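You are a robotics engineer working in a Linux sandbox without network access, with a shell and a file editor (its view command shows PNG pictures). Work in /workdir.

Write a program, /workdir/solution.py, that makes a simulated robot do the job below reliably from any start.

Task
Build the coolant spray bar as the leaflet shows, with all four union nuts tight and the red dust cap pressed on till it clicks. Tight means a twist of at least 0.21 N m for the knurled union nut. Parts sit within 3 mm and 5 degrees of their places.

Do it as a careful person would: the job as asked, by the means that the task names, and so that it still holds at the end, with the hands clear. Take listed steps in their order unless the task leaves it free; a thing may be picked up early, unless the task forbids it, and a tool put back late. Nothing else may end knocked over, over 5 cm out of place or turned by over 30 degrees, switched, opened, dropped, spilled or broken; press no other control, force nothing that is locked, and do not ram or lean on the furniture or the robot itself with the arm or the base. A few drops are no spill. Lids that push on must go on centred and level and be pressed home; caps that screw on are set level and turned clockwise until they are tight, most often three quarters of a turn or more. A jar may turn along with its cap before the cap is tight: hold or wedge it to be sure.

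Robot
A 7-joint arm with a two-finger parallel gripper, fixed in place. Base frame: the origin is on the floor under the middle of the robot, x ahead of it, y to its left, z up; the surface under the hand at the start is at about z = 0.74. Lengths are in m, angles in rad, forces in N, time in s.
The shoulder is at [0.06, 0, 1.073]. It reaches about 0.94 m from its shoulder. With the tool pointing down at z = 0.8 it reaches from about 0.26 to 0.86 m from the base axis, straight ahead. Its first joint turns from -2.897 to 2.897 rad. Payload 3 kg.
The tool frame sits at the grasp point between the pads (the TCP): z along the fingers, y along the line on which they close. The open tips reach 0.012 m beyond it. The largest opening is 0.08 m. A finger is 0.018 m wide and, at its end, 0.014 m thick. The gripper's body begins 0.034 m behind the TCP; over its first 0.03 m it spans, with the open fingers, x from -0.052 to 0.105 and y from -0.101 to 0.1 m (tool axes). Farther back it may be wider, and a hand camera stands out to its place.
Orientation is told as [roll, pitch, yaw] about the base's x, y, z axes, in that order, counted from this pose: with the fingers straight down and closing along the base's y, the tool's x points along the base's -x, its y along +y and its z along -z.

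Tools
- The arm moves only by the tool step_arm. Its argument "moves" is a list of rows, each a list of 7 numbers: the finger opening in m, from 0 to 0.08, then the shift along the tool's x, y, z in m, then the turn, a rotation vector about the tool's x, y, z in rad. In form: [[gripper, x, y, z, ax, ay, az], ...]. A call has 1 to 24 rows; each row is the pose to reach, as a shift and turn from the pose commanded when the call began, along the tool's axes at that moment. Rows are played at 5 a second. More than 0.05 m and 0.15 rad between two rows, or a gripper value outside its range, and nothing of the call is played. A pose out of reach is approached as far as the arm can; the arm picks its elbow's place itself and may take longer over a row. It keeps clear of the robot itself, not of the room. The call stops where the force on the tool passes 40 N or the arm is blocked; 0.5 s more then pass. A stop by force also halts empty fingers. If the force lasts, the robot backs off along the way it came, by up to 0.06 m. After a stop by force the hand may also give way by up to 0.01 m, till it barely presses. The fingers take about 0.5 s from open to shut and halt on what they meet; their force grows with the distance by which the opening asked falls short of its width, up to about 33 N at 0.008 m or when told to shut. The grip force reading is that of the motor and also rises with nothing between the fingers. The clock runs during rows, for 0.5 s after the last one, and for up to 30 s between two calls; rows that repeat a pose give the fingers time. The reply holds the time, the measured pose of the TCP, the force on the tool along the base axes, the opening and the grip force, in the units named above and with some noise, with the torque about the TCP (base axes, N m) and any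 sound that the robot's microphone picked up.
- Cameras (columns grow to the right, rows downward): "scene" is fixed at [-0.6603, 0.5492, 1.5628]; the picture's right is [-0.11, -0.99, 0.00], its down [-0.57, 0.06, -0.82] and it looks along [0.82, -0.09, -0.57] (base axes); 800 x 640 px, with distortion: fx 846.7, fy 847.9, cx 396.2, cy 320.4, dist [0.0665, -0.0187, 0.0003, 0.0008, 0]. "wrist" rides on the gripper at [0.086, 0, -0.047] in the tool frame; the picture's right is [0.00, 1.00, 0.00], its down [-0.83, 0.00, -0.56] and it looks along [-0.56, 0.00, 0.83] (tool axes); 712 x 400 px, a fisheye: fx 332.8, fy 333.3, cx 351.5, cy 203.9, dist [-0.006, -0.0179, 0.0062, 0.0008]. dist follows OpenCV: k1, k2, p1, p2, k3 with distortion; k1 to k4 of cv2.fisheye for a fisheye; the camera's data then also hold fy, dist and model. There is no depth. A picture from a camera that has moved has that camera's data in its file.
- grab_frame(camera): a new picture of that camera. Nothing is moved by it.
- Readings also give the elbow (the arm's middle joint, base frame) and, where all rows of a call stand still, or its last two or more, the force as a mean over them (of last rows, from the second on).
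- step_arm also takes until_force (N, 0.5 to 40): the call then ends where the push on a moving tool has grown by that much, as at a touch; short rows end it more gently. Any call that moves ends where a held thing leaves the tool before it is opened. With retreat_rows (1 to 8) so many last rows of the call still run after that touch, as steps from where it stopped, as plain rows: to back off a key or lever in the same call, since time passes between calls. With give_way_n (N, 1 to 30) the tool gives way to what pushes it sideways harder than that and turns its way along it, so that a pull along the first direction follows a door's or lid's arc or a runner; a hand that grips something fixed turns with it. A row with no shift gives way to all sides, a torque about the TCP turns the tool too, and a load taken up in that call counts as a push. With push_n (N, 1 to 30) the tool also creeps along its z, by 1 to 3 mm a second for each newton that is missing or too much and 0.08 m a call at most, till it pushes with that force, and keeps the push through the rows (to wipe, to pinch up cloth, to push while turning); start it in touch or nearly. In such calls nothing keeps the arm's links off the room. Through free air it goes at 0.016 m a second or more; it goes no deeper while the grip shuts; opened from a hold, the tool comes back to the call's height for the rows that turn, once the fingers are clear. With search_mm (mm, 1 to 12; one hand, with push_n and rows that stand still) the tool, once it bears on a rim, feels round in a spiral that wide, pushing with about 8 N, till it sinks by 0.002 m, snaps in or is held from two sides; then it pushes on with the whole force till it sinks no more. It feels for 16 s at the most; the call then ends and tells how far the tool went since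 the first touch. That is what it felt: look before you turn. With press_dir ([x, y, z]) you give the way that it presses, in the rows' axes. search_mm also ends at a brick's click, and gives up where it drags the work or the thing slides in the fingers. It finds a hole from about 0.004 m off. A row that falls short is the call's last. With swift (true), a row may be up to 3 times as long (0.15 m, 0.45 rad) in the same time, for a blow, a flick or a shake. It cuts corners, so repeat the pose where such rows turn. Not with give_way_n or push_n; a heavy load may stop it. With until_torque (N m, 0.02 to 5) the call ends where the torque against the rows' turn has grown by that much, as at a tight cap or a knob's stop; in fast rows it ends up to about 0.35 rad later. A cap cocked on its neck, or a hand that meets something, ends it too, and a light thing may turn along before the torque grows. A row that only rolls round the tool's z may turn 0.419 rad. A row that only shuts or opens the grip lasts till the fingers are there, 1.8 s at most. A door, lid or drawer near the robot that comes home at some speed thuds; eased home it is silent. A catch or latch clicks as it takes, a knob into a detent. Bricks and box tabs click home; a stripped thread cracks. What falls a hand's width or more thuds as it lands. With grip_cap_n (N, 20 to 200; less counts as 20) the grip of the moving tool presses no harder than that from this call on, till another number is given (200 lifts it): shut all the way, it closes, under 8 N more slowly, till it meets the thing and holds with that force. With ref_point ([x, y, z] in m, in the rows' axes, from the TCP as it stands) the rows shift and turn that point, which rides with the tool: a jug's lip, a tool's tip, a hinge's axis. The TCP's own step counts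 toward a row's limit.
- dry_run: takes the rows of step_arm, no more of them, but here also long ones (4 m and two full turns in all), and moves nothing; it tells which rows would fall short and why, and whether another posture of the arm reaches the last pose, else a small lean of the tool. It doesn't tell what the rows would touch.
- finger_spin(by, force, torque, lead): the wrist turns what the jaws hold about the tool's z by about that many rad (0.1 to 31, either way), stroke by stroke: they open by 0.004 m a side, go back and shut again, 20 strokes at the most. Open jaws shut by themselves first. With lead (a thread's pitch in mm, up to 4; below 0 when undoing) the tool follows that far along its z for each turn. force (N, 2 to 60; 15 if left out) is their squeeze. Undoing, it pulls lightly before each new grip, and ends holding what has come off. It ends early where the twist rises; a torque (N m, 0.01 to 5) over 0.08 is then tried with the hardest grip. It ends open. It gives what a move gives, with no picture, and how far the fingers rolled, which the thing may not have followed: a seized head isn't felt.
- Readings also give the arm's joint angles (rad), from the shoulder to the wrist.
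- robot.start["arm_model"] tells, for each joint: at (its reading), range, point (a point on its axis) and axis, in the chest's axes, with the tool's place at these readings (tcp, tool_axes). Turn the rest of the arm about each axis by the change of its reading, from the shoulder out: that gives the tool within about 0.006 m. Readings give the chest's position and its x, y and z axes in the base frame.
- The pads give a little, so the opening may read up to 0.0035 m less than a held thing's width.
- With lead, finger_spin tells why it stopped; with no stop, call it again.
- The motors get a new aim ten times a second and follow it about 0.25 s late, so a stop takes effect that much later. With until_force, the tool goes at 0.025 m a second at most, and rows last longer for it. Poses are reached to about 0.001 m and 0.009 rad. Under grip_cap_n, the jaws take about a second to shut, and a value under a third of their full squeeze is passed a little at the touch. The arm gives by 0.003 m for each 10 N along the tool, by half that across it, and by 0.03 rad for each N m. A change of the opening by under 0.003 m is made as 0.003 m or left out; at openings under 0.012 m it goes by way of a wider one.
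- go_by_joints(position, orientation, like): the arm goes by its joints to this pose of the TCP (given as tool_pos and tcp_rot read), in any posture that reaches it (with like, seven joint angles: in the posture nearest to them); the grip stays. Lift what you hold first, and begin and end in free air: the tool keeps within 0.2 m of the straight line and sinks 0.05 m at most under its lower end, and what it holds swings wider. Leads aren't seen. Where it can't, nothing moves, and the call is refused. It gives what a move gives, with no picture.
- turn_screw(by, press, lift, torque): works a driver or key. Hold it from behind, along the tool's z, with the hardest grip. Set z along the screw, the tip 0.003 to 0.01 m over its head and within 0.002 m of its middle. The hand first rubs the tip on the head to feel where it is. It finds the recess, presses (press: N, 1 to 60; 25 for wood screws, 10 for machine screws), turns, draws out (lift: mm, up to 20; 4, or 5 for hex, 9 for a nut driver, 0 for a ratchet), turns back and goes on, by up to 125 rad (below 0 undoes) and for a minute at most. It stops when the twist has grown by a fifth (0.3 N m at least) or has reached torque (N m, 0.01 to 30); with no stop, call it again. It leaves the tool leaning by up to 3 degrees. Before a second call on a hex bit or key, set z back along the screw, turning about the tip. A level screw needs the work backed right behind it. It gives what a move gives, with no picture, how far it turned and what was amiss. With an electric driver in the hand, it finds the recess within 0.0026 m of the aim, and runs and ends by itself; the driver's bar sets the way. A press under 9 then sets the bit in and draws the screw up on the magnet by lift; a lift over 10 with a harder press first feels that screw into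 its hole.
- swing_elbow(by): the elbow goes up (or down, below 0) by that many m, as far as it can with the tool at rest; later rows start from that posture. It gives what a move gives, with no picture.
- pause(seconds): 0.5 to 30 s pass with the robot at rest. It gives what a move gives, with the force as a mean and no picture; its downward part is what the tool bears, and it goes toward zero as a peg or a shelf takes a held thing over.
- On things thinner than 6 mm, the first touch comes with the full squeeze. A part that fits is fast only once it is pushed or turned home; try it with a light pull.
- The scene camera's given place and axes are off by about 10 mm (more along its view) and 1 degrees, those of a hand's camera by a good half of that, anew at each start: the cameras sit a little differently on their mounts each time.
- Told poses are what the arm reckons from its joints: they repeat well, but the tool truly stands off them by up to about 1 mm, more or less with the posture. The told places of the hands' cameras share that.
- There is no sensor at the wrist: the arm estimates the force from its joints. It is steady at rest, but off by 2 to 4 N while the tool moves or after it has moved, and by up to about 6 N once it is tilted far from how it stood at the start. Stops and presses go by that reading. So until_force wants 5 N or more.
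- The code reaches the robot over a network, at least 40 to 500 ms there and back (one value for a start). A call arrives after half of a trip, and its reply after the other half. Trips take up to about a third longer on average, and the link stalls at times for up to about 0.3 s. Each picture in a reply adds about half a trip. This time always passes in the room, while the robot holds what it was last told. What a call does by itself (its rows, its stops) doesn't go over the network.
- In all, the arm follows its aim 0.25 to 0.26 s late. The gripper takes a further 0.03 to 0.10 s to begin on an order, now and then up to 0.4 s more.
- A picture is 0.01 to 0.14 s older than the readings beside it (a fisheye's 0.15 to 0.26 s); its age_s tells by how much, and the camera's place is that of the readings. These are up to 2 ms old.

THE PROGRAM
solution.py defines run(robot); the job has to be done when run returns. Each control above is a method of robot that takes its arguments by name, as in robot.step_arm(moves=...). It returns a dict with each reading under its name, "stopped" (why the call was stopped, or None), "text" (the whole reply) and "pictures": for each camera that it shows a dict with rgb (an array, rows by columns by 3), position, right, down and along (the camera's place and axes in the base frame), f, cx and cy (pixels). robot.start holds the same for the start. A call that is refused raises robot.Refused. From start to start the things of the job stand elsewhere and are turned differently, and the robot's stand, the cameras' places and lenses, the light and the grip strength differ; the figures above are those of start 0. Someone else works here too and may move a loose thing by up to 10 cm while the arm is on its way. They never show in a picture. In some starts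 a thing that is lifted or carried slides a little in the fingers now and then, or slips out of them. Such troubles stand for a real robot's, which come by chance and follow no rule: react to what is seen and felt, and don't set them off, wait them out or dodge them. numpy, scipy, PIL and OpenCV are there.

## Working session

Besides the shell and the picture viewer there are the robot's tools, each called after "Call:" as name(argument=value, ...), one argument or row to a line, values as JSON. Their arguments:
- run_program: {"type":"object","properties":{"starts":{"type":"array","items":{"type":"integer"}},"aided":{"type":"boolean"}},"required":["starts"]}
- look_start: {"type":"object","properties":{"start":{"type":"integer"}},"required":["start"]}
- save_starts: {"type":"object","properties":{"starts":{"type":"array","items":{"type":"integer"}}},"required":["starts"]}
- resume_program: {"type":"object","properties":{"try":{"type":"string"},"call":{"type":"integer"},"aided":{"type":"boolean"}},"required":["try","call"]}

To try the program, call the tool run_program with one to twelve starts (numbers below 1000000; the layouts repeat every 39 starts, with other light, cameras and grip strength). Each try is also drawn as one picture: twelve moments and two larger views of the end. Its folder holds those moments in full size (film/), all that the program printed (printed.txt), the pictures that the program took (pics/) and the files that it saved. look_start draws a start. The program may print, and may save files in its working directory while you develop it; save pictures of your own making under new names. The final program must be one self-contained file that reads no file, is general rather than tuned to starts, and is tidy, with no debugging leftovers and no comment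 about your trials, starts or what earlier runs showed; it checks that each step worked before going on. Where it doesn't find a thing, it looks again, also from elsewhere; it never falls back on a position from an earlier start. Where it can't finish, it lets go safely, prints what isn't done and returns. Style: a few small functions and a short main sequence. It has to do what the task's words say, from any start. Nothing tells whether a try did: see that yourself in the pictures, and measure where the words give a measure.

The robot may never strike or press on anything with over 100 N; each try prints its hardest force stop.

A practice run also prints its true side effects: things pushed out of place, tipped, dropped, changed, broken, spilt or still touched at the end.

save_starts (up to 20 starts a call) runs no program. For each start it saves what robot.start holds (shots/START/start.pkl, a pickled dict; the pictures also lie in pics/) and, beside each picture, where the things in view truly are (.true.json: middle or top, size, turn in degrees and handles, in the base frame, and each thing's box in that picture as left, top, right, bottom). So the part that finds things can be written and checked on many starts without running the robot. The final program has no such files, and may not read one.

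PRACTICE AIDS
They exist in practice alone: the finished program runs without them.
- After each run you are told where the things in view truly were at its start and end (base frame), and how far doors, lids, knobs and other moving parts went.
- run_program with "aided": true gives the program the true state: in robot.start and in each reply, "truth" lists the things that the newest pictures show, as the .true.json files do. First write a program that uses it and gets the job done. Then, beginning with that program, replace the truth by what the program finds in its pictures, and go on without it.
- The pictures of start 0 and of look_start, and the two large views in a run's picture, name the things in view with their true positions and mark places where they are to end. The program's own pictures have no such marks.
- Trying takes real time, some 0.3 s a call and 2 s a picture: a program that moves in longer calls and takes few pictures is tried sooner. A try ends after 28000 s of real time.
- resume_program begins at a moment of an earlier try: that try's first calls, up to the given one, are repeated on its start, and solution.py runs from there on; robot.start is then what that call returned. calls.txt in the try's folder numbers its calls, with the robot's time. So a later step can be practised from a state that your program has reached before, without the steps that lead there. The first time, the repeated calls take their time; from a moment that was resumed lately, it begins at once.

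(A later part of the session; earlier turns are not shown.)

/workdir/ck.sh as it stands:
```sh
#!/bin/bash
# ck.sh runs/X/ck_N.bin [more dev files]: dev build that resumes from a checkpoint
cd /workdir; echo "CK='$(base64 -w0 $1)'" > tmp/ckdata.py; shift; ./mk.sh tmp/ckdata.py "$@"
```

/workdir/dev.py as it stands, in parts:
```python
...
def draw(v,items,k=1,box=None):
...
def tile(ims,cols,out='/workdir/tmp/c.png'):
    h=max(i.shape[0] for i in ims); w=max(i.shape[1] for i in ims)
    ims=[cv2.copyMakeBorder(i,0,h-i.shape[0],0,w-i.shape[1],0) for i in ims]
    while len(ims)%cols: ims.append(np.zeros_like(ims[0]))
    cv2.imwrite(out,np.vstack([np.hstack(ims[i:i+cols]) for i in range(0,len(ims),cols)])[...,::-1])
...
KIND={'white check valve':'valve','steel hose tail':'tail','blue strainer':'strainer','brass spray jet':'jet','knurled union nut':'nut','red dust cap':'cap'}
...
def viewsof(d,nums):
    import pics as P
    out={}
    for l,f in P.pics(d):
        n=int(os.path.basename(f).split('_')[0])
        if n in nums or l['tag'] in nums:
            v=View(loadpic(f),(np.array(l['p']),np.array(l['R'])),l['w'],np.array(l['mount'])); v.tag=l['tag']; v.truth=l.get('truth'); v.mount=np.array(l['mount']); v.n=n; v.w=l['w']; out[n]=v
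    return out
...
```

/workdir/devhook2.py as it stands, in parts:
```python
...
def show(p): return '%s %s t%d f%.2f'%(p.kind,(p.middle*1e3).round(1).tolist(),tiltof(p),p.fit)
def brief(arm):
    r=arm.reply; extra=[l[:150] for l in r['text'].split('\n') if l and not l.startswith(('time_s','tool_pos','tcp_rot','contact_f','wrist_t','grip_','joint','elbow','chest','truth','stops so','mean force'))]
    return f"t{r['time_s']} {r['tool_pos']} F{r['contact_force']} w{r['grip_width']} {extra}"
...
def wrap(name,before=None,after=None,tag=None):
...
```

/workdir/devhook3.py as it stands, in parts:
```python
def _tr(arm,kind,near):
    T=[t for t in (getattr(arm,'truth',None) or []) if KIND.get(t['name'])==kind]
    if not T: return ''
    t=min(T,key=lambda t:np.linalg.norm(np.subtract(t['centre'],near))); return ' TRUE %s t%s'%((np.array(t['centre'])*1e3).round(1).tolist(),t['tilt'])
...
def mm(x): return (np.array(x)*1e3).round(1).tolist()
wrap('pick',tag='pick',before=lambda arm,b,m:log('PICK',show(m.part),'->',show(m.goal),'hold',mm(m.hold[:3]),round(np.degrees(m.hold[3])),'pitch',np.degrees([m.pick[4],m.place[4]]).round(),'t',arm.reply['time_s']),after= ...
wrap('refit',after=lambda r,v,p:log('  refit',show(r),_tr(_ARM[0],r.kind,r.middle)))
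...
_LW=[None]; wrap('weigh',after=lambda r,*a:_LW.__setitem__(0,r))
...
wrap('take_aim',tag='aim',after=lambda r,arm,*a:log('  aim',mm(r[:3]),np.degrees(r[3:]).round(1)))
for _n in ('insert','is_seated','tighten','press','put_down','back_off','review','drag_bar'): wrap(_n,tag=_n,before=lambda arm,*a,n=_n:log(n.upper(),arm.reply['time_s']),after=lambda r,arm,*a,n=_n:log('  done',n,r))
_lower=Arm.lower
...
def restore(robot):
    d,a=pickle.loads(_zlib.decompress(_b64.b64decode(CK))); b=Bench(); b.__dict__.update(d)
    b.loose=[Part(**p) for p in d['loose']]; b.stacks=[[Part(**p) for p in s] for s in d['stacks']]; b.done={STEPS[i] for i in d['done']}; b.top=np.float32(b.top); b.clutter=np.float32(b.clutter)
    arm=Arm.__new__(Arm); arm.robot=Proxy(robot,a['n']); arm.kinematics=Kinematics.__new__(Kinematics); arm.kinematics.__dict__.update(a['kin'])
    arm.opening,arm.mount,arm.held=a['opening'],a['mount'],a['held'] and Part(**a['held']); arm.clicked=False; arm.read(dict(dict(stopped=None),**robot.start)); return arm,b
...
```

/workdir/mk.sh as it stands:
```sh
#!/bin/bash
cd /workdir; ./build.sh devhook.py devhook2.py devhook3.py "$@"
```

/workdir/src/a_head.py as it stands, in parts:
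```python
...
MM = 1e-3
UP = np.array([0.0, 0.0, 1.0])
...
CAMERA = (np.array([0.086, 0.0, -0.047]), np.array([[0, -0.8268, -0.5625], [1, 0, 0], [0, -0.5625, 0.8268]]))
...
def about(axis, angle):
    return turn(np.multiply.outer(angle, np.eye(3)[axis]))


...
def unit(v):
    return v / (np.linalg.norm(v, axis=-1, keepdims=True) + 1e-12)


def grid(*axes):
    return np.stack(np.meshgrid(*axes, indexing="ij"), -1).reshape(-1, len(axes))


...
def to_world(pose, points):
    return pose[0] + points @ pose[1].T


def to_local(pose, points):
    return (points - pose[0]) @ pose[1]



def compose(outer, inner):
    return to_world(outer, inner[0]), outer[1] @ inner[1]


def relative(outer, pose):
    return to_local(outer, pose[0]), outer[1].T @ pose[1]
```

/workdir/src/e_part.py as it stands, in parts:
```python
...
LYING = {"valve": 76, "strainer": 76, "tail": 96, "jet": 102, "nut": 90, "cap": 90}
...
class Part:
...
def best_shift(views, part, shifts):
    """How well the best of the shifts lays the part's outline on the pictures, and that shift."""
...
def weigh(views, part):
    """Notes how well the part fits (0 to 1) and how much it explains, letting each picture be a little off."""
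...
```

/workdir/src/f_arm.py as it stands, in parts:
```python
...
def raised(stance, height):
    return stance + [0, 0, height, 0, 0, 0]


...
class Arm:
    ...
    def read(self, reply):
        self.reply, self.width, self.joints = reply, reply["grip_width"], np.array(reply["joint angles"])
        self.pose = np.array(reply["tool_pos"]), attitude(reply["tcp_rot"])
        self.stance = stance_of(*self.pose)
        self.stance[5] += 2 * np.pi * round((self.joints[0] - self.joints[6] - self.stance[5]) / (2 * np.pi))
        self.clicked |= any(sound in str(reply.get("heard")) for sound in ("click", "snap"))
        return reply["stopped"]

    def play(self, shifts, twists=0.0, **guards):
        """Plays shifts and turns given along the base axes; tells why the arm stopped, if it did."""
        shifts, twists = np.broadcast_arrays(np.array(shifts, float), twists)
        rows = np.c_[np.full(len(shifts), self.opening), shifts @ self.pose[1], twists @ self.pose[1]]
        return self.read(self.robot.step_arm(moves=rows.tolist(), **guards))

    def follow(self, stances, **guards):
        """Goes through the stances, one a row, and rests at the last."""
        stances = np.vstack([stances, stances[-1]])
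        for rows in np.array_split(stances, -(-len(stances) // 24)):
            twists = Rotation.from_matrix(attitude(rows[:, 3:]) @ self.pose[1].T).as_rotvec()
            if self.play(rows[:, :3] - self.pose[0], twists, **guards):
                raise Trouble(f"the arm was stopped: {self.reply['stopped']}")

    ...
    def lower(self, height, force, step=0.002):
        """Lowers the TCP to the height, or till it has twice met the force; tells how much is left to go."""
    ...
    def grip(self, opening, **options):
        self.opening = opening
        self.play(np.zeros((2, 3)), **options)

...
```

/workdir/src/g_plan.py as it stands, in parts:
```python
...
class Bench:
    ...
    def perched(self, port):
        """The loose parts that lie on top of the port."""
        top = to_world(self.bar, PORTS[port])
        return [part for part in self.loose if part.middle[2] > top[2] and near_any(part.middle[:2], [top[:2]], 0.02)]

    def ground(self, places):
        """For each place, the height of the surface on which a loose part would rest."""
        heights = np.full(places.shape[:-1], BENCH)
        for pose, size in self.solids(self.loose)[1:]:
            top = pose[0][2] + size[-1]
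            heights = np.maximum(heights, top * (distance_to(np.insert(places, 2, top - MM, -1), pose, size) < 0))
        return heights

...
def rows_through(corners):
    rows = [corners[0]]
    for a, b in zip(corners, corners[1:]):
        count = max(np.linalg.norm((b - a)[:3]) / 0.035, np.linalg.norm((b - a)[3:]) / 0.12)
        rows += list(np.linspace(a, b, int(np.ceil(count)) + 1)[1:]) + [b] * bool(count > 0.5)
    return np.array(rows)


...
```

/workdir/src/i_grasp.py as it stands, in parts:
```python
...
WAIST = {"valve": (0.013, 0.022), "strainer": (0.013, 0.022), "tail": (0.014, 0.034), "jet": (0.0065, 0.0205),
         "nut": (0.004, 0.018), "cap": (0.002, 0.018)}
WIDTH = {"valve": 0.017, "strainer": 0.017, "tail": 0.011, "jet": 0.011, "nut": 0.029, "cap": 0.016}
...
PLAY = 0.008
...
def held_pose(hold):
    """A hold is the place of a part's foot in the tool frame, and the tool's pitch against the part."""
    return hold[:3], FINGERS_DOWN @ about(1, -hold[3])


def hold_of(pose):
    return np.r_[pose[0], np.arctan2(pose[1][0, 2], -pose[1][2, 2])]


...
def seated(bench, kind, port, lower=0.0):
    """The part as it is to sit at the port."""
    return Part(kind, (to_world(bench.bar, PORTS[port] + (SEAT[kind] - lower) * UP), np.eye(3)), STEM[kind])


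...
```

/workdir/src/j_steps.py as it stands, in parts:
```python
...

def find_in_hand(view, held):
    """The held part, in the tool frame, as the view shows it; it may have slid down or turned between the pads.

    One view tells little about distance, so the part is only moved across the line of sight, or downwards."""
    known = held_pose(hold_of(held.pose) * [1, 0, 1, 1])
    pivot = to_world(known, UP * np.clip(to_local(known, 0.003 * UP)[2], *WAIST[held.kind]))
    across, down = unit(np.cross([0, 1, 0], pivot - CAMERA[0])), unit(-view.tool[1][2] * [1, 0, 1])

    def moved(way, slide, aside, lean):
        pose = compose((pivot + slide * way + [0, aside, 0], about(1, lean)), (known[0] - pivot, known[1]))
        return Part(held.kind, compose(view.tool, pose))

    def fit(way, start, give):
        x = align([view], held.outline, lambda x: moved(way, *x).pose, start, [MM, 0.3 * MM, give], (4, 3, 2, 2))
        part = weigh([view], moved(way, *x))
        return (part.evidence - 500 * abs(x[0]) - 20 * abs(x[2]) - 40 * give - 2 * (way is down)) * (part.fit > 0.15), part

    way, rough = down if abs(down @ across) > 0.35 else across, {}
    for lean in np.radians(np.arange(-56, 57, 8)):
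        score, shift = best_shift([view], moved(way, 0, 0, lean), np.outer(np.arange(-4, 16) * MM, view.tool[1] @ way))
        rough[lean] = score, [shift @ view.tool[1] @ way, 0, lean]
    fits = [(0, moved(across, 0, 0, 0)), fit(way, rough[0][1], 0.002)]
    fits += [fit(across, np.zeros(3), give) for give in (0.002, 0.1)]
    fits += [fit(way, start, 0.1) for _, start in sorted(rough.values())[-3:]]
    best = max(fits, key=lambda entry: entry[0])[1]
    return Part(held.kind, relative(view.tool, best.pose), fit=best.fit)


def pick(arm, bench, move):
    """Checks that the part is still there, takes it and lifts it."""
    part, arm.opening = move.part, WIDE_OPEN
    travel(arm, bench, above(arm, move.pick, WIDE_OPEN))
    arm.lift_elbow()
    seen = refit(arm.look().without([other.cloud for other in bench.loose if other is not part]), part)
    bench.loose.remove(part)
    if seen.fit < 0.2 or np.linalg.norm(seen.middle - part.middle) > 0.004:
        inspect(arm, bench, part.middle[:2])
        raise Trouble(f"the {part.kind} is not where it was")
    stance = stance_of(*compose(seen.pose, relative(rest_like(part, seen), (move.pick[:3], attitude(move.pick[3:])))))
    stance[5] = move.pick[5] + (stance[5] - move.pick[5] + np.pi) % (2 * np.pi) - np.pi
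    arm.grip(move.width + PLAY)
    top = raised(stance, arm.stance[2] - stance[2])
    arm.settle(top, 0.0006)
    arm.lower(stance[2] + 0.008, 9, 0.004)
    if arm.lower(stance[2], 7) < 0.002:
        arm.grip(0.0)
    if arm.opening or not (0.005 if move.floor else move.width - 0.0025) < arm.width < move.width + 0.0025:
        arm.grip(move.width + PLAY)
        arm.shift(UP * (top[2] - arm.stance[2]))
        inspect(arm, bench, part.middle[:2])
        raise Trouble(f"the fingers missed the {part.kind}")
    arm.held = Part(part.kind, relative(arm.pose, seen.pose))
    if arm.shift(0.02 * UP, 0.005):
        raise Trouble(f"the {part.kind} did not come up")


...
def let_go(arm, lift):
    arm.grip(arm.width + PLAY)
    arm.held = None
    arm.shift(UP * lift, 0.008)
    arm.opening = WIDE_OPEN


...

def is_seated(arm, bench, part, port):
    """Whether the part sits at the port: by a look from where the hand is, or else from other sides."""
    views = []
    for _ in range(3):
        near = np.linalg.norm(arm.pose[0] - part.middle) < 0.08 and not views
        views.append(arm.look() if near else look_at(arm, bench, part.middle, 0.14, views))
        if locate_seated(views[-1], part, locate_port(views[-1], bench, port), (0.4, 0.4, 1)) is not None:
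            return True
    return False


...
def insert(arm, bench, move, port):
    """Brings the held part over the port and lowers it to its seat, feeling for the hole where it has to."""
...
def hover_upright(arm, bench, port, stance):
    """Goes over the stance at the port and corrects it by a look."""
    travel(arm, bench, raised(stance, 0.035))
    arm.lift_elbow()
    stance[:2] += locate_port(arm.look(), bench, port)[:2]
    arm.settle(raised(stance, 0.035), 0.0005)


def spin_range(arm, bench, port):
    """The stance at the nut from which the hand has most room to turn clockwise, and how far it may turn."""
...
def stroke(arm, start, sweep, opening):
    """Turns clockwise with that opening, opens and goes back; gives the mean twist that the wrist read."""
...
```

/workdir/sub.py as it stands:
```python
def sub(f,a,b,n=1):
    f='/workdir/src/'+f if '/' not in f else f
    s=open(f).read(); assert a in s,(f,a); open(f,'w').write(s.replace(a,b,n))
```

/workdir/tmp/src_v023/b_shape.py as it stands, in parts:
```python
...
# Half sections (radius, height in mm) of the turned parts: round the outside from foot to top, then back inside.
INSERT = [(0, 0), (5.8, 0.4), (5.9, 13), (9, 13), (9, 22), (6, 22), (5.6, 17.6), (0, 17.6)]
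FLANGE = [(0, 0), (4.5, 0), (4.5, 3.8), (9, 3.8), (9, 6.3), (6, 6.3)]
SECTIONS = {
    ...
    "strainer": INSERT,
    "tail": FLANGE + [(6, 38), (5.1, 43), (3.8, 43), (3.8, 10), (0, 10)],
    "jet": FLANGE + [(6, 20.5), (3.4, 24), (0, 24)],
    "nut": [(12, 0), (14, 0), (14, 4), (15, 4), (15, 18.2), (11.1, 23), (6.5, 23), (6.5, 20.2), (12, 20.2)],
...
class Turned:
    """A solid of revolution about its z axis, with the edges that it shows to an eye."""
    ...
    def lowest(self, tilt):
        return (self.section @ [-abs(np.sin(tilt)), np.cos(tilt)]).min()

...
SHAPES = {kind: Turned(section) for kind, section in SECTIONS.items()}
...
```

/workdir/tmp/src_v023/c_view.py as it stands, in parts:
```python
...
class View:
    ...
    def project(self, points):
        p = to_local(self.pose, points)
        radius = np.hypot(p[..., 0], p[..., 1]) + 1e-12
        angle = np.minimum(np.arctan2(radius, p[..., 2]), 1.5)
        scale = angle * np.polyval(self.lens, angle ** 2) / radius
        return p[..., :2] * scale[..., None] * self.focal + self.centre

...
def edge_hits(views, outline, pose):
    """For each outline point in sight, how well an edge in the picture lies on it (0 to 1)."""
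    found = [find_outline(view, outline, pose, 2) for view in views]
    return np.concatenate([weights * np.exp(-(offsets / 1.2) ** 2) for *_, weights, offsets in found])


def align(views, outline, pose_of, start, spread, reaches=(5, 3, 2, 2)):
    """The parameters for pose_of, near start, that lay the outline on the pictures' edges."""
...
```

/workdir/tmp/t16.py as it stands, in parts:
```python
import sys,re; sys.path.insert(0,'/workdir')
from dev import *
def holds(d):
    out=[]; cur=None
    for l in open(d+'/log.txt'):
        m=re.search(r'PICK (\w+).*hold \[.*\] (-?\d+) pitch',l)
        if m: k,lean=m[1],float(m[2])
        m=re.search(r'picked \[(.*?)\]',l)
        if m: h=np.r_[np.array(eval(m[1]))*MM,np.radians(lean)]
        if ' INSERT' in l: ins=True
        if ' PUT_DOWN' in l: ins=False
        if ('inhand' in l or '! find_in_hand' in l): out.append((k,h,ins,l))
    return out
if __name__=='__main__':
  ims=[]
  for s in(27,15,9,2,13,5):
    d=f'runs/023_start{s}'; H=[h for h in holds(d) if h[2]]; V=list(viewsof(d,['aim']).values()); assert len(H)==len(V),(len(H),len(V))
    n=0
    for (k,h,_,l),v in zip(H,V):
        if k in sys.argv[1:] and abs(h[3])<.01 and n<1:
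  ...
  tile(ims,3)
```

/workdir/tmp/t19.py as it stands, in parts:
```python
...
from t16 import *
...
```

View /workdir/tmp/c.png

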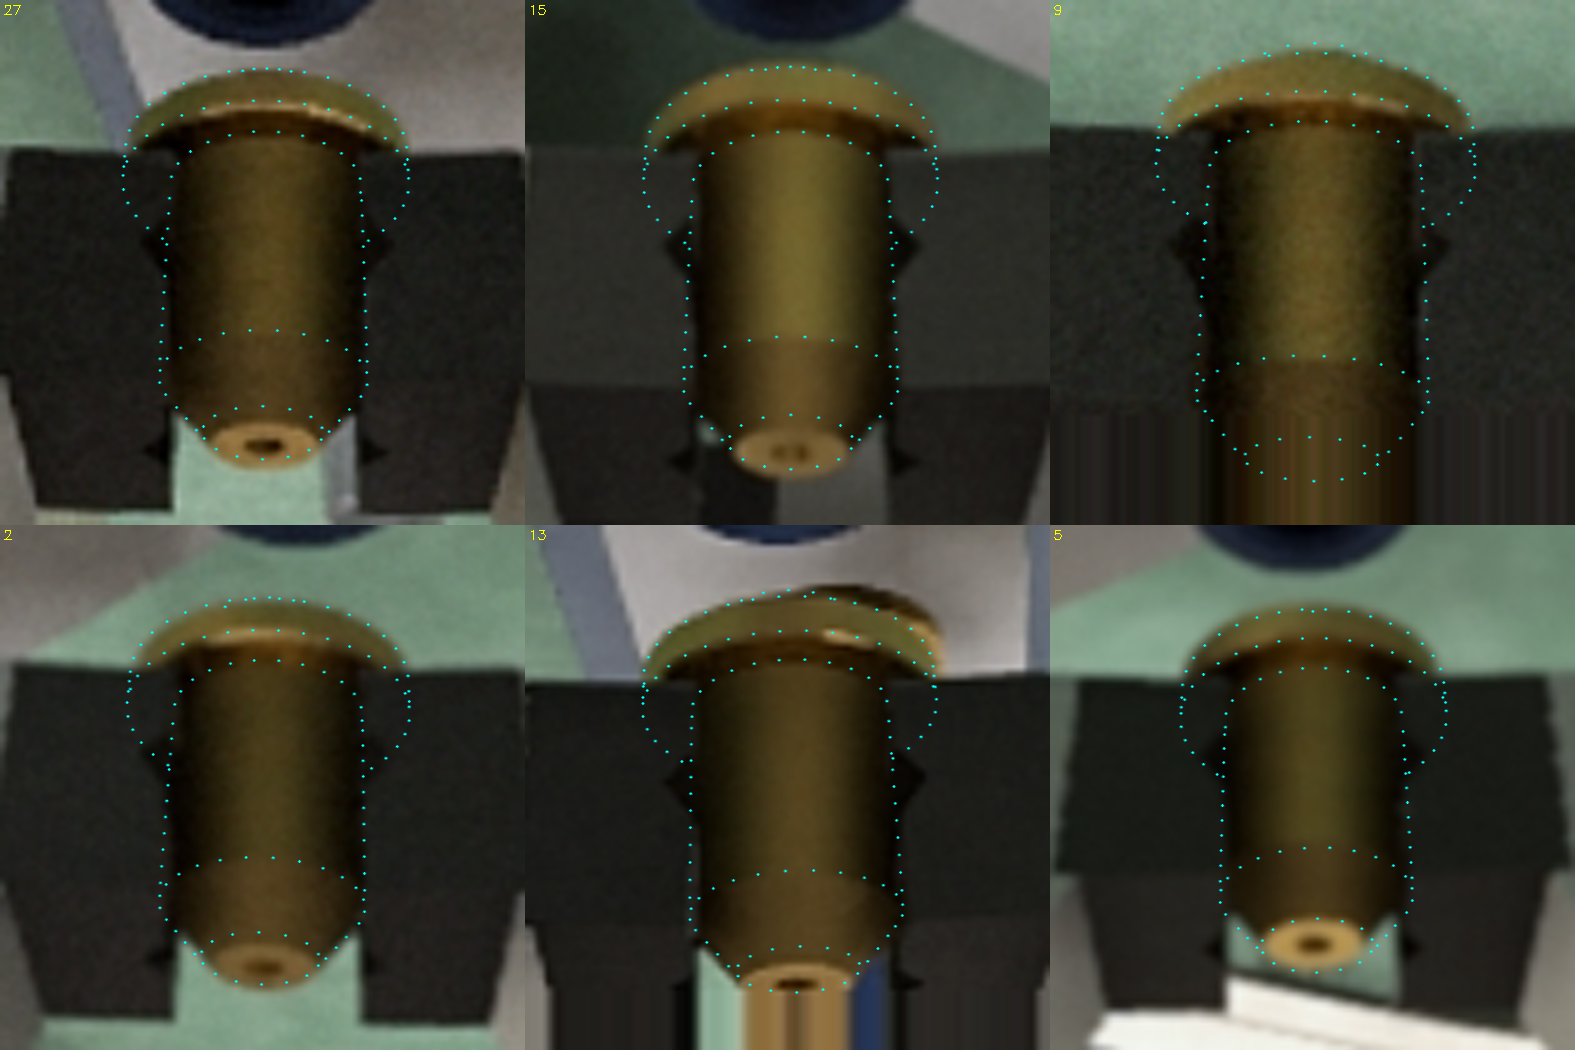

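```bash
cd /workdir && cat > tmp/t21.py <<'EOF'
import sys; sys.path.insert(0,'/workdir'); sys.path.insert(0,'/workdir/tmp')
from t16 import *
import dev
kinds=sys.argv[1].split(',')
data=[]
for s in (27,15,9,2,13,5):
    d=f'runs/023_start{s}'; H=[h for h in holds(d) if h[2]]; V=list(viewsof(d,['aim']).values()); last=None
    for (k,h,_,l),v in zip(H,V):
        if k in kinds and (last is None or (last!=h).any()):
            p=find_in_hand(v,Part(k,held_pose(h))) if abs(h[3])>.3 else Part(k,held_pose(h))
            data.append((v,k,compose(v.tool,p.pose)))
        last=h
    for v in viewsof(d,['is_seated','pick']).values():
        c=[t for t in v.truth if KIND.get(t['name']) in kinds and t['tilt']==0 and np.linalg.norm(t['centre']-v.tool[0])<.06]
        for t in c[:1]:
            k=KIND[t['name']]; data.append((v,k,(np.array(t['centre'])-UP*t['size'][2]/2,np.eye(3))))
    del V
print(len(data))
def score(sec,realign=False):
    S=Turned(sec); out=[]
    for i,(v,k,pose) in enumerate(data):
        f=lambda x:(pose[0]+x,pose[1])
        x=align([v],S,f,np.zeros(3),[(.7 if realign else .2)*MM]*3,(5,3,2) if realign else (2,))
        if realign: data[i]=(v,k,f(x))
        out.append(edge_hits([v],S,f(x)).mean())
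    return np.array(out)
import json
names,p0,mk={
 'jet':(['sr','sh','fr','ft','r','sh2','tr','h'],[4.5,3.8,9,6.3,6,20.5,3.4,24],lambda p:[(0,0),(p[0],0),(p[0],p[1]),(p[2],p[1]),(p[2],p[3]),(p[4],p[3]),(p[4],p[5]),(p[6],p[7]),(0,p[7])]),
 'tail':(['sr','sh','fr','ft','r','sh2','tr','h','br'],[4.5,3.8,9,6.3,6,38,5.1,43,3.8],lambda p:[(0,0),(p[0],0),(p[0],p[1]),(p[2],p[1]),(p[2],p[3]),(p[4],p[3]),(p[4],p[5]),(p[6],p[7]),(p[8],p[7]),(p[8],10),(0,10)]),
 'valve':(['r0','z0','r1','ch','cr','h','br','br2','bz'],[5.8,.4,5.9,13,9,22,6,5.6,17.6],lambda p:[(0,0),(p[0],p[1]),(p[2],p[3]),(p[4],p[3]),(p[4],p[5]),(p[6],p[5]),(p[7],p[8]),(0,p[8])]),
}[kinds[0]]
p=np.array(p0,float); s=score(mk(p),True); data=[x for x,q in zip(data,s) if q>.3]; best=score(mk(p)).mean(); print(len(data),best)
for it in range(2):
    for i in range(len(p)):
        for d in(-.25,.25):
            for _ in range(4):
                q=p.copy(); q[i]+=d; sc=score(mk(q)).mean()
                if sc>best+.002: p,best=q,sc
                else: break
    score(mk(p),True); best=score(mk(p)).mean(); print(dict(zip(names,p.round(2).tolist())),best,flush=True)
EOF
(timeout 550 python3 tmp/t21.py jet > tmp/o1.txt 2>&1; timeout 200 python3 tmp/t21.py tail >> tmp/o1.txt 2>&1 &) & timeout 550 python3 tmp/t21.py valve,strainer; wait; sleep 20; cat tmp/o1.txt
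```

```text
77
49 0.555169685068971
{'r0': 5.8, 'z0': 0.4, 'r1': 6.15, 'ch': 13.25, 'cr': 8.75, 'h': 22.0, 'br': 6.0, 'br2': 5.35, 'bz': 17.6} 0.588380457316323
{'r0': 5.8, 'z0': 0.65, 'r1': 6.15, 'ch': 13.0, 'cr': 8.75, 'h': 22.0, 'br': 6.0, 'br2': 5.35, 'bz': 17.6} 0.6031034922659874
67
53 0.559950391824025
{'sr': 4.5, 'sh': 3.55, 'fr': 9.0, 'ft': 6.3, 'r': 6.0, 'sh2': 20.5, 'tr': 3.15, 'h': 24.25} 0.6069542725976727
{'sr': 4.5, 'sh': 3.55, 'fr': 9.0, 'ft': 6.3, 'r': 6.0, 'sh2': 20.25, 'tr': 3.15, 'h': 24.25} 0.6149307494874758
25
24 0.506047382337064
{'sr': 4.5, 'sh': 3.55, 'fr': 9.0, 'ft': 6.3, 'r': 6.0, 'sh2': 38.0, 'tr': 4.85, 'h': 43.0, 'br': 3.8} 0.5324797974769101
{'sr': 4.5, 'sh': 3.55, 'fr': 9.0, 'ft': 6.3, 'r': 6.0, 'sh2': 38.0, 'tr': 4.85, 'h': 43.0, 'br': 3.8} 0.5349872541343955
```

```bash
cd /workdir && python3 - <<'EOF'
from sub import sub
sub('b_shape.py','[(0, 0), (5.8, 0.4), (5.9, 13), (9, 13), (9, 22), (6, 22), (5.6, 17.6), (0, 17.6)]','[(0, 0), (5.8, 0.5), (6.1, 13), (8.8, 13), (8.8, 22), (6, 22), (5.4, 17.6), (0, 17.6)]')
sub('b_shape.py','(4.5, 3.8), (9, 3.8)','(4.5, 3.6), (9, 3.6)')
sub('b_shape.py','(5.1, 43)','(4.9, 43)')
sub('b_shape.py','(6, 20.5), (3.4, 24), (0, 24)','(6, 20.3), (3.15, 24.35), (0, 24.35)')
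sub('j_steps.py','- 40 * give','- 60 * give')
EOF
(python3 tmp/t19.py 27 15 9 > tmp/o1.txt 2>&1 &); python3 tmp/t19.py 2 13 5 > tmp/o2.txt; sleep 5; cat tmp/o1.txt tmp/o2.txt | grep "jet\|5 valve\|tail\|13 valve"; python3 - <<'EOF'
from dev import *
print({k:(LYING[k],np.degrees(np.arctan2(1,1))) for k in []})
for k in LYING:
    S=SHAPES[k]; t=np.radians(np.arange(60,120,.5)); h=[S.height*.5*np.cos(a)-S.lowest(a) for a in t]; print(k,LYING[k],np.degrees(t[np.argmin(h)]))
EOF
```

```text
27 tail lean  16 d [-0.1  0.1 -0.2 -0. ] f0.32 err [1.3 0.3 0. ] tilt 0/0
27 jet lean   0 d [-0.2  0.1 -0.3 -0. ] f0.37 err [1.2 0.5 0.5] tilt 0/0
27 jet lean   0 d [-0.3  0.  -0.6 -0. ] f0.36 err [ 1.   0.7 -0.1] tilt 0/0
27 jet lean   0 d [-0.1  0.  -0.1 -0. ] f0.34 err [ 1.3 -0.2  0.4] tilt 0/0
15 valve lean   0 d [-0.1  0.1 -0.1  0. ] f0.68 err [0.3 0.3 0. ] tilt 0/0
15 tail lean   0 d [-0.2  0.1 -0.4  0. ] f0.33 err [ 0.   0.3 -0.6] tilt 0/0
15 jet lean   4 d [-0.2  0.1 -0.3 -0. ] f0.31 err [ 0.3  0.4 -0.8] tilt 0/0
15 jet lean   4 d [-0.2  0.  -0.3 -0. ] f0.30 err [ 0.5  1.1 -0.4] tilt 5/5
15 jet lean   4 d [-0.1  0.1 -0.3 -0. ] f0.30 err [ 0.2  0.6 -0.2] tilt 0/0
15 jet lean   4 d [-0.2  0.  -0.3  0. ] f0.33 err [-0.4  0.1  0.1] tilt 0/0
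15 jet lean   0 d [-0.   0.  -0.1 -0. ] f0.32 err [-0.5 -0.4  0. ] tilt 0/0
9 tail lean   0 d [-0.2  0.  -0.4 -0. ] f0.33 err [-0.8 -0.   0.2] tilt 0/0
9 jet lean  12 d [ 1.7  0.1 -0.3 -6.4] f0.18 err [-0.3 -0.4 -0.1] tilt 6/0
9 jet lean   0 d [-0.1  0.  -0.3 -0. ] f0.24 err [-0.4 -0.4  0.5] tilt 0/0
9 jet lean   0 d [-0.3  0.1 -0.5 -0. ] f0.23 err [-1.2  0.4  0. ] tilt 0/0
9 jet lean   0 d [-0. -0.  0.  0.] f0.00 err [ 0.2 -0.9 12.3] tilt 0/4
9 jet lean   0 d [-1.1  0.  11.2  3.7] f0.60 err [ 0.2 -0.9  0.6] tilt 4/4
9 jet lean   0 d [-1.1  0.  11.3  3.7] f0.60 err [ 0.3 -0.   1.1] tilt 4/4
2 tail lean   0 d [-0.2  0.1 -0.4 -0. ] f0.23 err [-0.2 -0.9 -0.1] tilt 0/0
2 jet lean   0 d [-0.1  0.1 -0.2 -0. ] f0.32 err [-0.4 -0.5 -0.1] tilt 0/0
2 jet lean   0 d [ 0.1  0.1  0.2 -0. ] f0.36 err [ 0.2 -0.2 -0.6] tilt 0/0
2 jet lean   0 d [-0.   0.1 -0.  -0. ] f0.34 err [-0.1  0.   0. ] tilt 0/1
13 valve lean -24 d [ 0.7  0.1 -0.7 -2.5] f0.68 err [ 1.1  0.5 -0.5] tilt 3/2
13 tail lean   0 d [ 0.  -0.2  0.1 -0. ] f0.33 err [ 1.  -0.1 -0.1] tilt 0/0
13 jet lean   0 d [-0.2 -0.1 -0.3 -0. ] f0.30 err [ 2.9 -0.8 -0.7] tilt 0/1
13 jet lean  74 d [-0.2 -0.  -0.3 -0. ] f0.40 err [ 0.6 -0.3 -0.4] tilt 0/0
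13 jet lean -50 d [0.  0.1 0.  0. ] f0.48 err [ 0.9 -0.1 -0.7] tilt 0/1
5 valve lean -48 d [ 0.3 -0.1  0.5  0. ] f0.47 err [-0.2 -0.8 -0.9] tilt 0/0
5 valve lean -48 d [ 0.2 -0.1  0.4  0. ] f0.46 err [ 0.1 -1.1 -1.3] tilt 13/13
5 valve lean -48 d [ 0.3 -0.1  0.5  0. ] f0.43 err [-0.7 -0.2 -1. ] tilt 0/0
5 valve lean -48 d [-4.2 -0.2  2.4 12. ] f0.59 err [0.2 0.6 0.8] tilt 12/0
5 valve lean -48 d [-4.2 -0.1  2.4 12. ] f0.57 err [0.7 1.5 0.2] tilt 9/3
5 valve lean -48 d [-4.2 -0.2  2.4 12. ] f0.59 err [0.8 0.6 0.1] tilt 0/12
5 tail lean -44 d [-0.2 -0.1 -0.3 -0. ] f0.38 err [-0.8 -1.  -1.2] tilt 0/0
5 tail lean -44 d [-0.2 -0.1 -0.3 -0. ] f0.37 err [-0.9 -1.1 -1.4] tilt 1/1
5 tail lean -44 d [-0.2 -0.1 -0.3 -0. ] f0.41 err [-0.8 -1.  -0.7] tilt 1/1
5 jet lean   0 d [ 0.1 -0.1  0.2  0. ] f0.32 err [ 0.3 -1.8  0.2] tilt 0/0
5 jet lean   0 d [-0.1 -0.1 -0.2  0. ] f0.30 err [ 0.2 -1.5 -0.1] tilt 0/1
5 jet lean  74 d [ 0.5 -0.1  1.1 -2. ] f0.36 err [-0.9 -0.5  0.2] tilt 2/1
5 jet lean  74 d [ 0.5 -0.1  1.1 -2. ] f0.36 err [-0.1 -0.5  0.5] tilt 2/0
{}
valve 76 76.5
strainer 76 76.5
tail 96 95.5
jet 102 102.0
nut 90 90.0
cap 90 93.5
```

```bash
cd /workdir && cat > tmp/t22.py <<'EOF'
import sys; sys.path.insert(0,'/workdir'); sys.path.insert(0,'/workdir/tmp')
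from t16 import *
import dev,inspect as _i
src=open('src/j_steps.py').read(); src=src[src.index('def find_in_hand'):src.index('def pick(')].replace('    best = max','    print([(round(np.degrees(l)),round(float(s),0),round(x[0]*1e3)) for l,(s,x) in rough.items()]); print([(round(float(m),1),round(p.fit,2),(hold_of(relative(view.tool,p.pose))*[1e3,1e3,1e3,57.3]).round(1).tolist()) for m,p in fits])\n    best = max')
exec(src); ims=[]
for s,kind,idx in((9,'jet',3),(5,'valve',0),(5,'valve',2)):
    d=f'runs/023_start{s}'; H=[h for h in holds(d) if h[2]]; V=list(viewsof(d,['aim']).values())
    (k,h,_,l),v=[x for x in zip(H,V) if x[0][0]==kind][idx]; print(h)
    r=find_in_hand(v,Part(k,held_pose(h))); p=Part(k,compose(v.tool,r.pose))
    ims.append(draw(v,[(p.outline,p.pose,(0,255,255))],4,(*v.project(p.middle),65)))
tile(ims,3)
EOF
python3 tmp/t22.py
```

```text
[-0.0007  0.      0.0194  0.    ]
[(-56, -1.0, 14), (-48, 1.0, 14), (-40, 4.0, 15), (-32, 3.0, 15), (-24, 3.0, 12), (-16, 6.0, 11), (-8, 4.0, 11), (0, 6.0, 14), (8, 6.0, 15), (16, 6.0, 15), (24, 2.0, 12), (32, 5.0, 13), (40, 5.0, 14), (48, 2.0, 15), (56, 0.0, -4)]
[(0.0, 0.0, [-0.7, -0.0, 19.4, 0.0]), (-3.6, np.float64(0.3), [-0.8, 0.0, 33.2, 0.0]), (-0.0, np.float64(0.03), [-0.6, 0.0, 19.5, -0.0]), (-0.0, np.float64(0.03), [-0.6, 0.1, 19.5, -0.1]), (-20.8, np.float64(0.24), [3.0, 0.2, 33.4, -13.2]), (-20.1, np.float64(0.26), [4.1, 0.2, 32.9, -17.3]), (-5.1, np.float64(0.37), [-2.8, 0.0, 33.3, 7.2])]
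[ 0.019   0.      0.0218 -0.8378]
[(-56, 5.0, 4), (-48, 9.0, 3), (-40, 9.0, 2), (-32, 12.0, -3), (-24, 14.0, -3), (-16, 25.0, -1), (-8, 12.0, 0), (0, 12.0, 1), (8, 11.0, 1), (16, 7.0, 3), (24, 4.0, 4), (32, 3.0, -2), (40, 2.0, 6), (48, 0.0, 1), (56, 3.0, -2)]
[(0.0, 0.0, [19.0, 0.0, 21.8, -48.0]), (15.9, np.float64(0.47), [19.4, -0.1, 22.2, -48.0]), (18.1, np.float64(0.47), [19.3, -0.1, 22.3, -48.0]), (14.5, np.float64(0.51), [18.8, -0.1, 22.6, -46.4]), (12.1, np.float64(0.51), [18.6, -0.1, 22.6, -45.7]), (-17.6, np.float64(0.27), [8.2, 0.2, 25.6, -20.9]), (7.4, np.float64(0.55), [15.3, -0.1, 24.0, -37.3])]
[ 0.019   0.      0.0218 -0.8378]
[(-56, 7.0, 5), (-48, 9.0, 3), (-40, 9.0, -4), (-32, 10.0, -3), (-24, 13.0, 0), (-16, 24.0, -1), (-8, 11.0, 0), (0, 12.0, 1), (8, 10.0, 1), (16, 6.0, 3), (24, 4.0, -1), (32, 4.0, -2), (40, 2.0, -1), (48, 1.0, 1), (56, 3.0, -2)]
[(0.0, 0.0, [19.0, 0.0, 21.8, -48.0]), (13.0, np.float64(0.43), [19.4, -0.1, 22.2, -48.0]), (14.4, np.float64(0.43), [19.3, -0.1, 22.2, -48.0]), (9.4, np.float64(0.45), [18.4, -0.1, 22.6, -45.5]), (6.8, np.float64(0.43), [19.3, -0.1, 22.3, -47.7]), (8.7, np.float64(0.5), [13.8, -0.0, 25.4, -31.7]), (7.0, np.float64(0.55), [15.2, -0.1, 24.0, -37.1])]
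```

View /workdir/tmp/c.png

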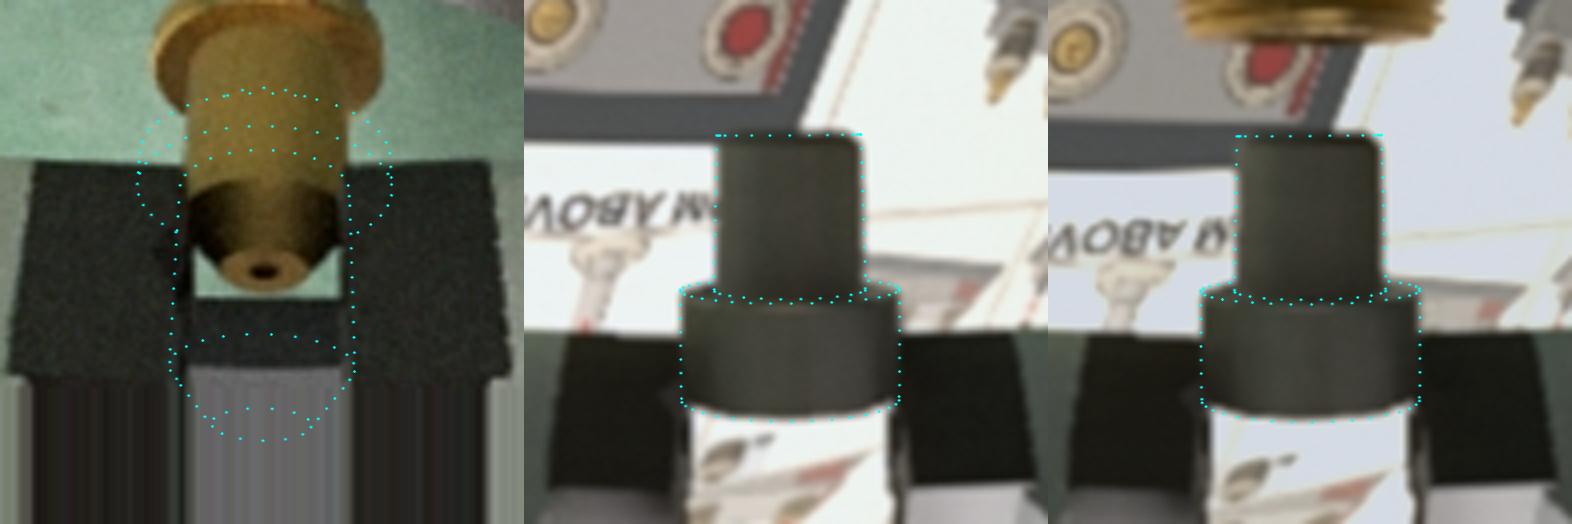

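```bash
cd /workdir && python3 - <<'EOF'
s=open('src/j_steps.py').read(); a=s.index('def find_in_hand'); b=s.index('def pick(')
s=s[:a]+'''def find_in_hand(view, held):
    """The held part, in the tool frame, as the view shows it; it may have slid down or turned between the pads.

    One view tells little about distance and lean, so the simplest change that explains the picture is preferred."""
    known = held_pose(hold_of(held.pose) * [1, 0, 1, 1])
    pivot = to_world(known, UP * np.clip(to_local(known, 0.003 * UP)[2], *WAIST[held.kind]))
    across, down = unit(np.cross([0, 1, 0], pivot - CAMERA[0])), unit(-view.tool[1][2] * [1, 0, 1])
    down = down if abs(down @ across) > 0.35 else across

    def moved(way, slide, aside, lean):
        pose = compose((pivot + slide * way + [0, aside, 0], about(1, lean)), (known[0] - pivot, known[1]))
        return Part(held.kind, compose(view.tool, pose))

    def fit(way, start, give=0.002):
        x = align([view], held.outline, lambda x: moved(way, *x).pose, start, [MM, 0.3 * MM, give], (4, 3, 2, 2))
        return weigh([view], moved(way, *x))

    def likeliest(leans, count):
        starts = grid(np.arange(-3, 15) * MM, [0], np.radians(leans))
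        return sorted(starts, key=lambda x: best_shift([view], moved(down, *x), np.zeros((1, 3)))[0])[-count:]

    fits = [(0, moved(across, 0, 0, 0))] + [(part.evidence, part) for part in [fit(across, np.zeros(3))]]
    fits += [(0.8 * part.evidence - 2, part) for part in (fit(down, x) for x in likeliest([0], 3))]
    fits += [(0.5 * part.evidence - 2, part) for part in (fit(down, x, 0.1) for x in likeliest(range(-56, 57, 7), 4))]
    best = max(fits, key=lambda entry: entry[0])[1]
    return Part(held.kind, relative(view.tool, best.pose), fit=best.fit)


'''+s[b:]
open('src/j_steps.py','w').write(s)
EOF
(python3 tmp/t19.py 27 15 9 > tmp/o1.txt 2>&1 &); time python3 tmp/t19.py 2 13 5 > tmp/o2.txt; sleep 8; cat tmp/o1.txt tmp/o2.txt | python3 -c "
import sys,re
for l in sys.stdin:
    d=[float(x) for x in re.search(r'd \[(.*?)\]',l)[1].split()]; f=float(re.search(r' f([\d.]+)',l)[1]); t=[int(x) for x in l.split()[-1].split('/')]
    if max(map(abs,d))>.8 or f<.25 or abs(t[0]-t[1])>1: print(l,end='')
"
```

```text
9 jet lean  12 d [-0.1  0.1 -0.2 -0. ] f0.15 err [-0.8 -0.4 -0.4] tilt 0/0
9 jet lean   0 d [-0.1  0.  -0.3 -0. ] f0.24 err [-0.4 -0.4  0.5] tilt 0/0
9 jet lean   0 d [-0.3  0.1 -0.5 -0. ] f0.23 err [-1.2  0.4  0. ] tilt 0/0
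9 jet lean   0 d [-0.   0.1 11.1  0. ] f0.52 err [ 0.2 -0.9  1.2] tilt 0/4
9 jet lean   0 d [-0.1  0.1 11.   0. ] f0.50 err [ 0.4 -1.1  0.8] tilt 0/4
9 jet lean   0 d [-0.   0.1 11.2  0. ] f0.48 err [ 0.5 -0.3  1.2] tilt 0/4
9 nut lean   0 d [-0.   0.   2.5  0. ] f0.51 err [0.1 0.4 0.1] tilt 0/1
2 tail lean   0 d [-0.2  0.1 -0.4 -0. ] f0.23 err [-0.2 -0.9 -0.1] tilt 0/0
2 nut lean -46 d [ 0.7  0.2  1.  -0.1] f0.41 err [ 0.4 -0.6 -1.1] tilt 0/1
2 nut lean -46 d [0.9 0.2 1.4 0.1] f0.46 err [-0.3 -0.9 -0.4] tilt 1/0
13 valve lean -24 d [-0.2  0.1 -0.3 -0. ] f0.55 err [ 0.8  0.9 -0.5] tilt 0/2
13 strai lean   0 d [-0.3  0.1 -0.4  0. ] f0.56 err [ 0.9  0.2 -0.1] tilt 0/3
5 valve lean -48 d [-4.3 -0.1  2.5 12.2] f0.67 err [-0.2  2.1  0.8] tilt 12/0
5 valve lean -48 d [-4.2 -0.1  2.4 11.9] f0.58 err [0.7 1.5 0.2] tilt 9/3
5 valve lean -48 d [-4.1 -0.2  2.4 11.9] f0.59 err [0.8 0.6 0.1] tilt 0/12
5 strai lean   8 d [ 0.1 -0.2  0.2 -0. ] f0.50 err [-0.2 -1.4  0.2] tilt 0/2
real	0m10.634s
user	0m10.394s
sys	0m0.196s
```

```bash
cd /workdir && python3 - <<'EOF'
from sub import sub
sub('j_steps.py','''    fits += [(0.5 * part.evidence - 2, part) for part in (fit(down, x, 0.1) for x in likeliest(range(-56, 57, 7), 4))]
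''','''    if max(part.fit for _, part in fits) < 0.36:
        turned = (fit(down, x, 0.1) for x in likeliest(range(-56, 57, 7), 4))
        fits += [(0.5 * part.evidence - 2, part) for part in turned]
''')
sub('./devhook3.py',"""show(m.part),'->',show(m.goal),'hold',mm(m.hold[:3]),round(np.degrees(m.hold[3])),'pitch'""","""show(m.part),'->',m.floor or 'port','w%.1f'%(m.width*1e3),'pitch'""")
sub('./devhook3.py',"""log('  picked',mm(arm.held.pose[0]),brief(arm))""","""log('  picked',mm(arm.held.pose[0]),round(np.degrees(hold_of(arm.held.pose)[3])),brief(arm))""")
sub('./devhook3.py',"""for _n in ('insert',""","""wrap('find_perched',tag='perch',after=lambda r,arm,b,k,p:log('PERCH',k,[show(x) for x in b.perched(p)],'last f%.2f'%_LW[0].fit,_tr(arm,k,seated(b,k,p).middle)))
for _n in ('insert',""")
EOF
cat > tmp/x7.py <<'EOF'
def ny(arm,near):
    r=arm.robot.grab_frame(camera='wrist'); T=[t for t in r['truth'] if 'nut' in t['name'] and np.linalg.norm(np.subtract(t['centre'],near)[:2])<.02]
    return T and (T[0]['centre'][2],T[0]['yaw'])
def txt(arm): return [l[:260] for l in arm.reply['text'].split('\n') if l and not l.startswith(('time_s','tool_pos','tcp_rot','contact_f','grip_w','joint','elbow','chest','truth','stops so','mean force'))]
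def main(robot):
    arm,bench=restore(robot)
    for port in(3,2):
        arm.opening=WIDTH['nut']+PLAY; start,sweep=spin_range(arm,bench,port); near=start[:3].copy()
        hover_upright(arm,bench,port,start); arm.lower(start[2],8,.003); log('port',port,ny(arm,near))
        if port==3:
            arm.read(arm.robot.finger_spin(by=22,force=15,lead=1.5)); log('spin',ny(arm,near),arm.stance.round(4),txt(arm))
            for tq in(None,.12,.16,.21,.25,.3,.35,.45):
                arm.opening=WIDTH['nut']+PLAY; arm.follow(rows_through([arm.stance,start])[1:])
                arm.read(arm.robot.finger_spin(by=6 if tq is None else 3,force=15,lead=1.5,**({} if tq is None else dict(torque=tq)))); log('spin',tq,ny(arm,near),arm.stance.round(4),txt(arm))
            arm.opening=WIDTH['nut']+PLAY; arm.follow(rows_through([arm.stance,start])[1:])
            for k in range(4): log('stroke',round(stroke(arm,start,sweep,0.0),2),ny(arm,near))
            low=raised(start,-.007); arm.follow(low[None])
            for k in range(4): log('low stroke',round(stroke(arm,low,sweep,0.0),2),ny(arm,near))
            arm.follow(start[None])
            for op in(0.0,.037):
              for tq in(.1,.15,.2,.25,.3,.35,.4,.5):
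                o=[]
                for k in range(3):
                    arm.grip(op); y=arm.stance[5]; st=arm.play(np.zeros((12,3)),-UP*np.arange(1,13)[:,None]*.05,until_torque=tq); o.append((bool(st),round(y-arm.stance[5],2),round(arm.reply['wrist_torque'][2],2)))
                    arm.grip(.037); arm.follow(rows_through([arm.stance,start])[1:])
                log('until',op,tq,o,ny(arm,near))
        else:
            for k in range(18): log('stroke',round(stroke(arm,start,sweep,0.0),2),ny(arm,near))
        let_go(arm,.04)
EOF
./ck.sh runs/023_start27/ck_439.bin tmp/x7.py
```

```text
1745 solution.py
```

Call:
resume_program(
  try="023_start27",
  call=439,
  aided=true,
)

```text
start 27: the program ran to its end; ended at 1578 s after 414 calls; force stops 0; side effects: none; picture: runs/037_start27/film.png
truly, at the start (base frame, m): spray bar body middle [0.479, 0.362, 0.766], turned -169.0 degrees; white check valve middle [0.347, 0.419, 0.751], turned -58.0 degrees; steel hose tail middle [0.218, 0.486, 0.761], turned -177.0 degrees; blue strainer middle [0.417, 0.5, 0.751], turned -155.0 degrees; brass spray jet middle [0.24, 0.427, 0.752], turned -75.0 degrees; blue strainer middle [0.194, 0.605, 0.756], turned 88.0 degrees; brass spray jet middle [0.378, 0.534, 0.767], turned -84.0 degrees; blue strainer middle [0.28, 0.52, 0.756], turned -10.0 degrees; brass spray jet middle [0.298, 0.375, 0.752], turned 43.0 degrees; knurled union nut middle [0.597, 0.108, 0.769], turned 23.0 degrees; knurled union nut middle [0.717, 0.148, 0.769], turned 152.0 degrees; knurled union nut middle [0.719, 0.323, 0.751], turned -95.0 degrees; knurled union nut middle [0.689, 0.012, 0.769], turned 16.0 degrees; red dust cap middle [0.787, 0.076, 0.767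], turned 165.0 degrees; black parts board middle [0.687, 0.117, 0.749], turned -42.0 degrees
truly, at the end (base frame, m): spray bar body middle [0.479, 0.362, 0.766], turned -172.0 degrees; steel hose tail middle [0.567, 0.373, 0.819], turned 127.0 degrees; brass spray jet middle [0.392, 0.35, 0.81], turned -96.0 degrees; brass spray jet middle [0.447, 0.357, 0.81], turned -86.0 degrees; brass spray jet middle [0.503, 0.364, 0.81], turned 2.0 degrees; knurled union nut middle [0.566, 0.373, 0.801], turned 21.0 degrees; knurled union nut middle [0.503, 0.365, 0.801], turned 148.0 degrees; knurled union nut middle [0.447, 0.357, 0.795], turned -119.0 degrees; knurled union nut middle [0.392, 0.35, 0.795], turned -16.0 degrees; black parts board middle [0.29, 0.573, 0.749], turned -45.0 degrees; black parts board middle [0.687, 0.117, 0.749], turned -42.0 degrees; spray bar leaflet middle [0.782, 0.543, 0.873], turned -58.0 degrees
```

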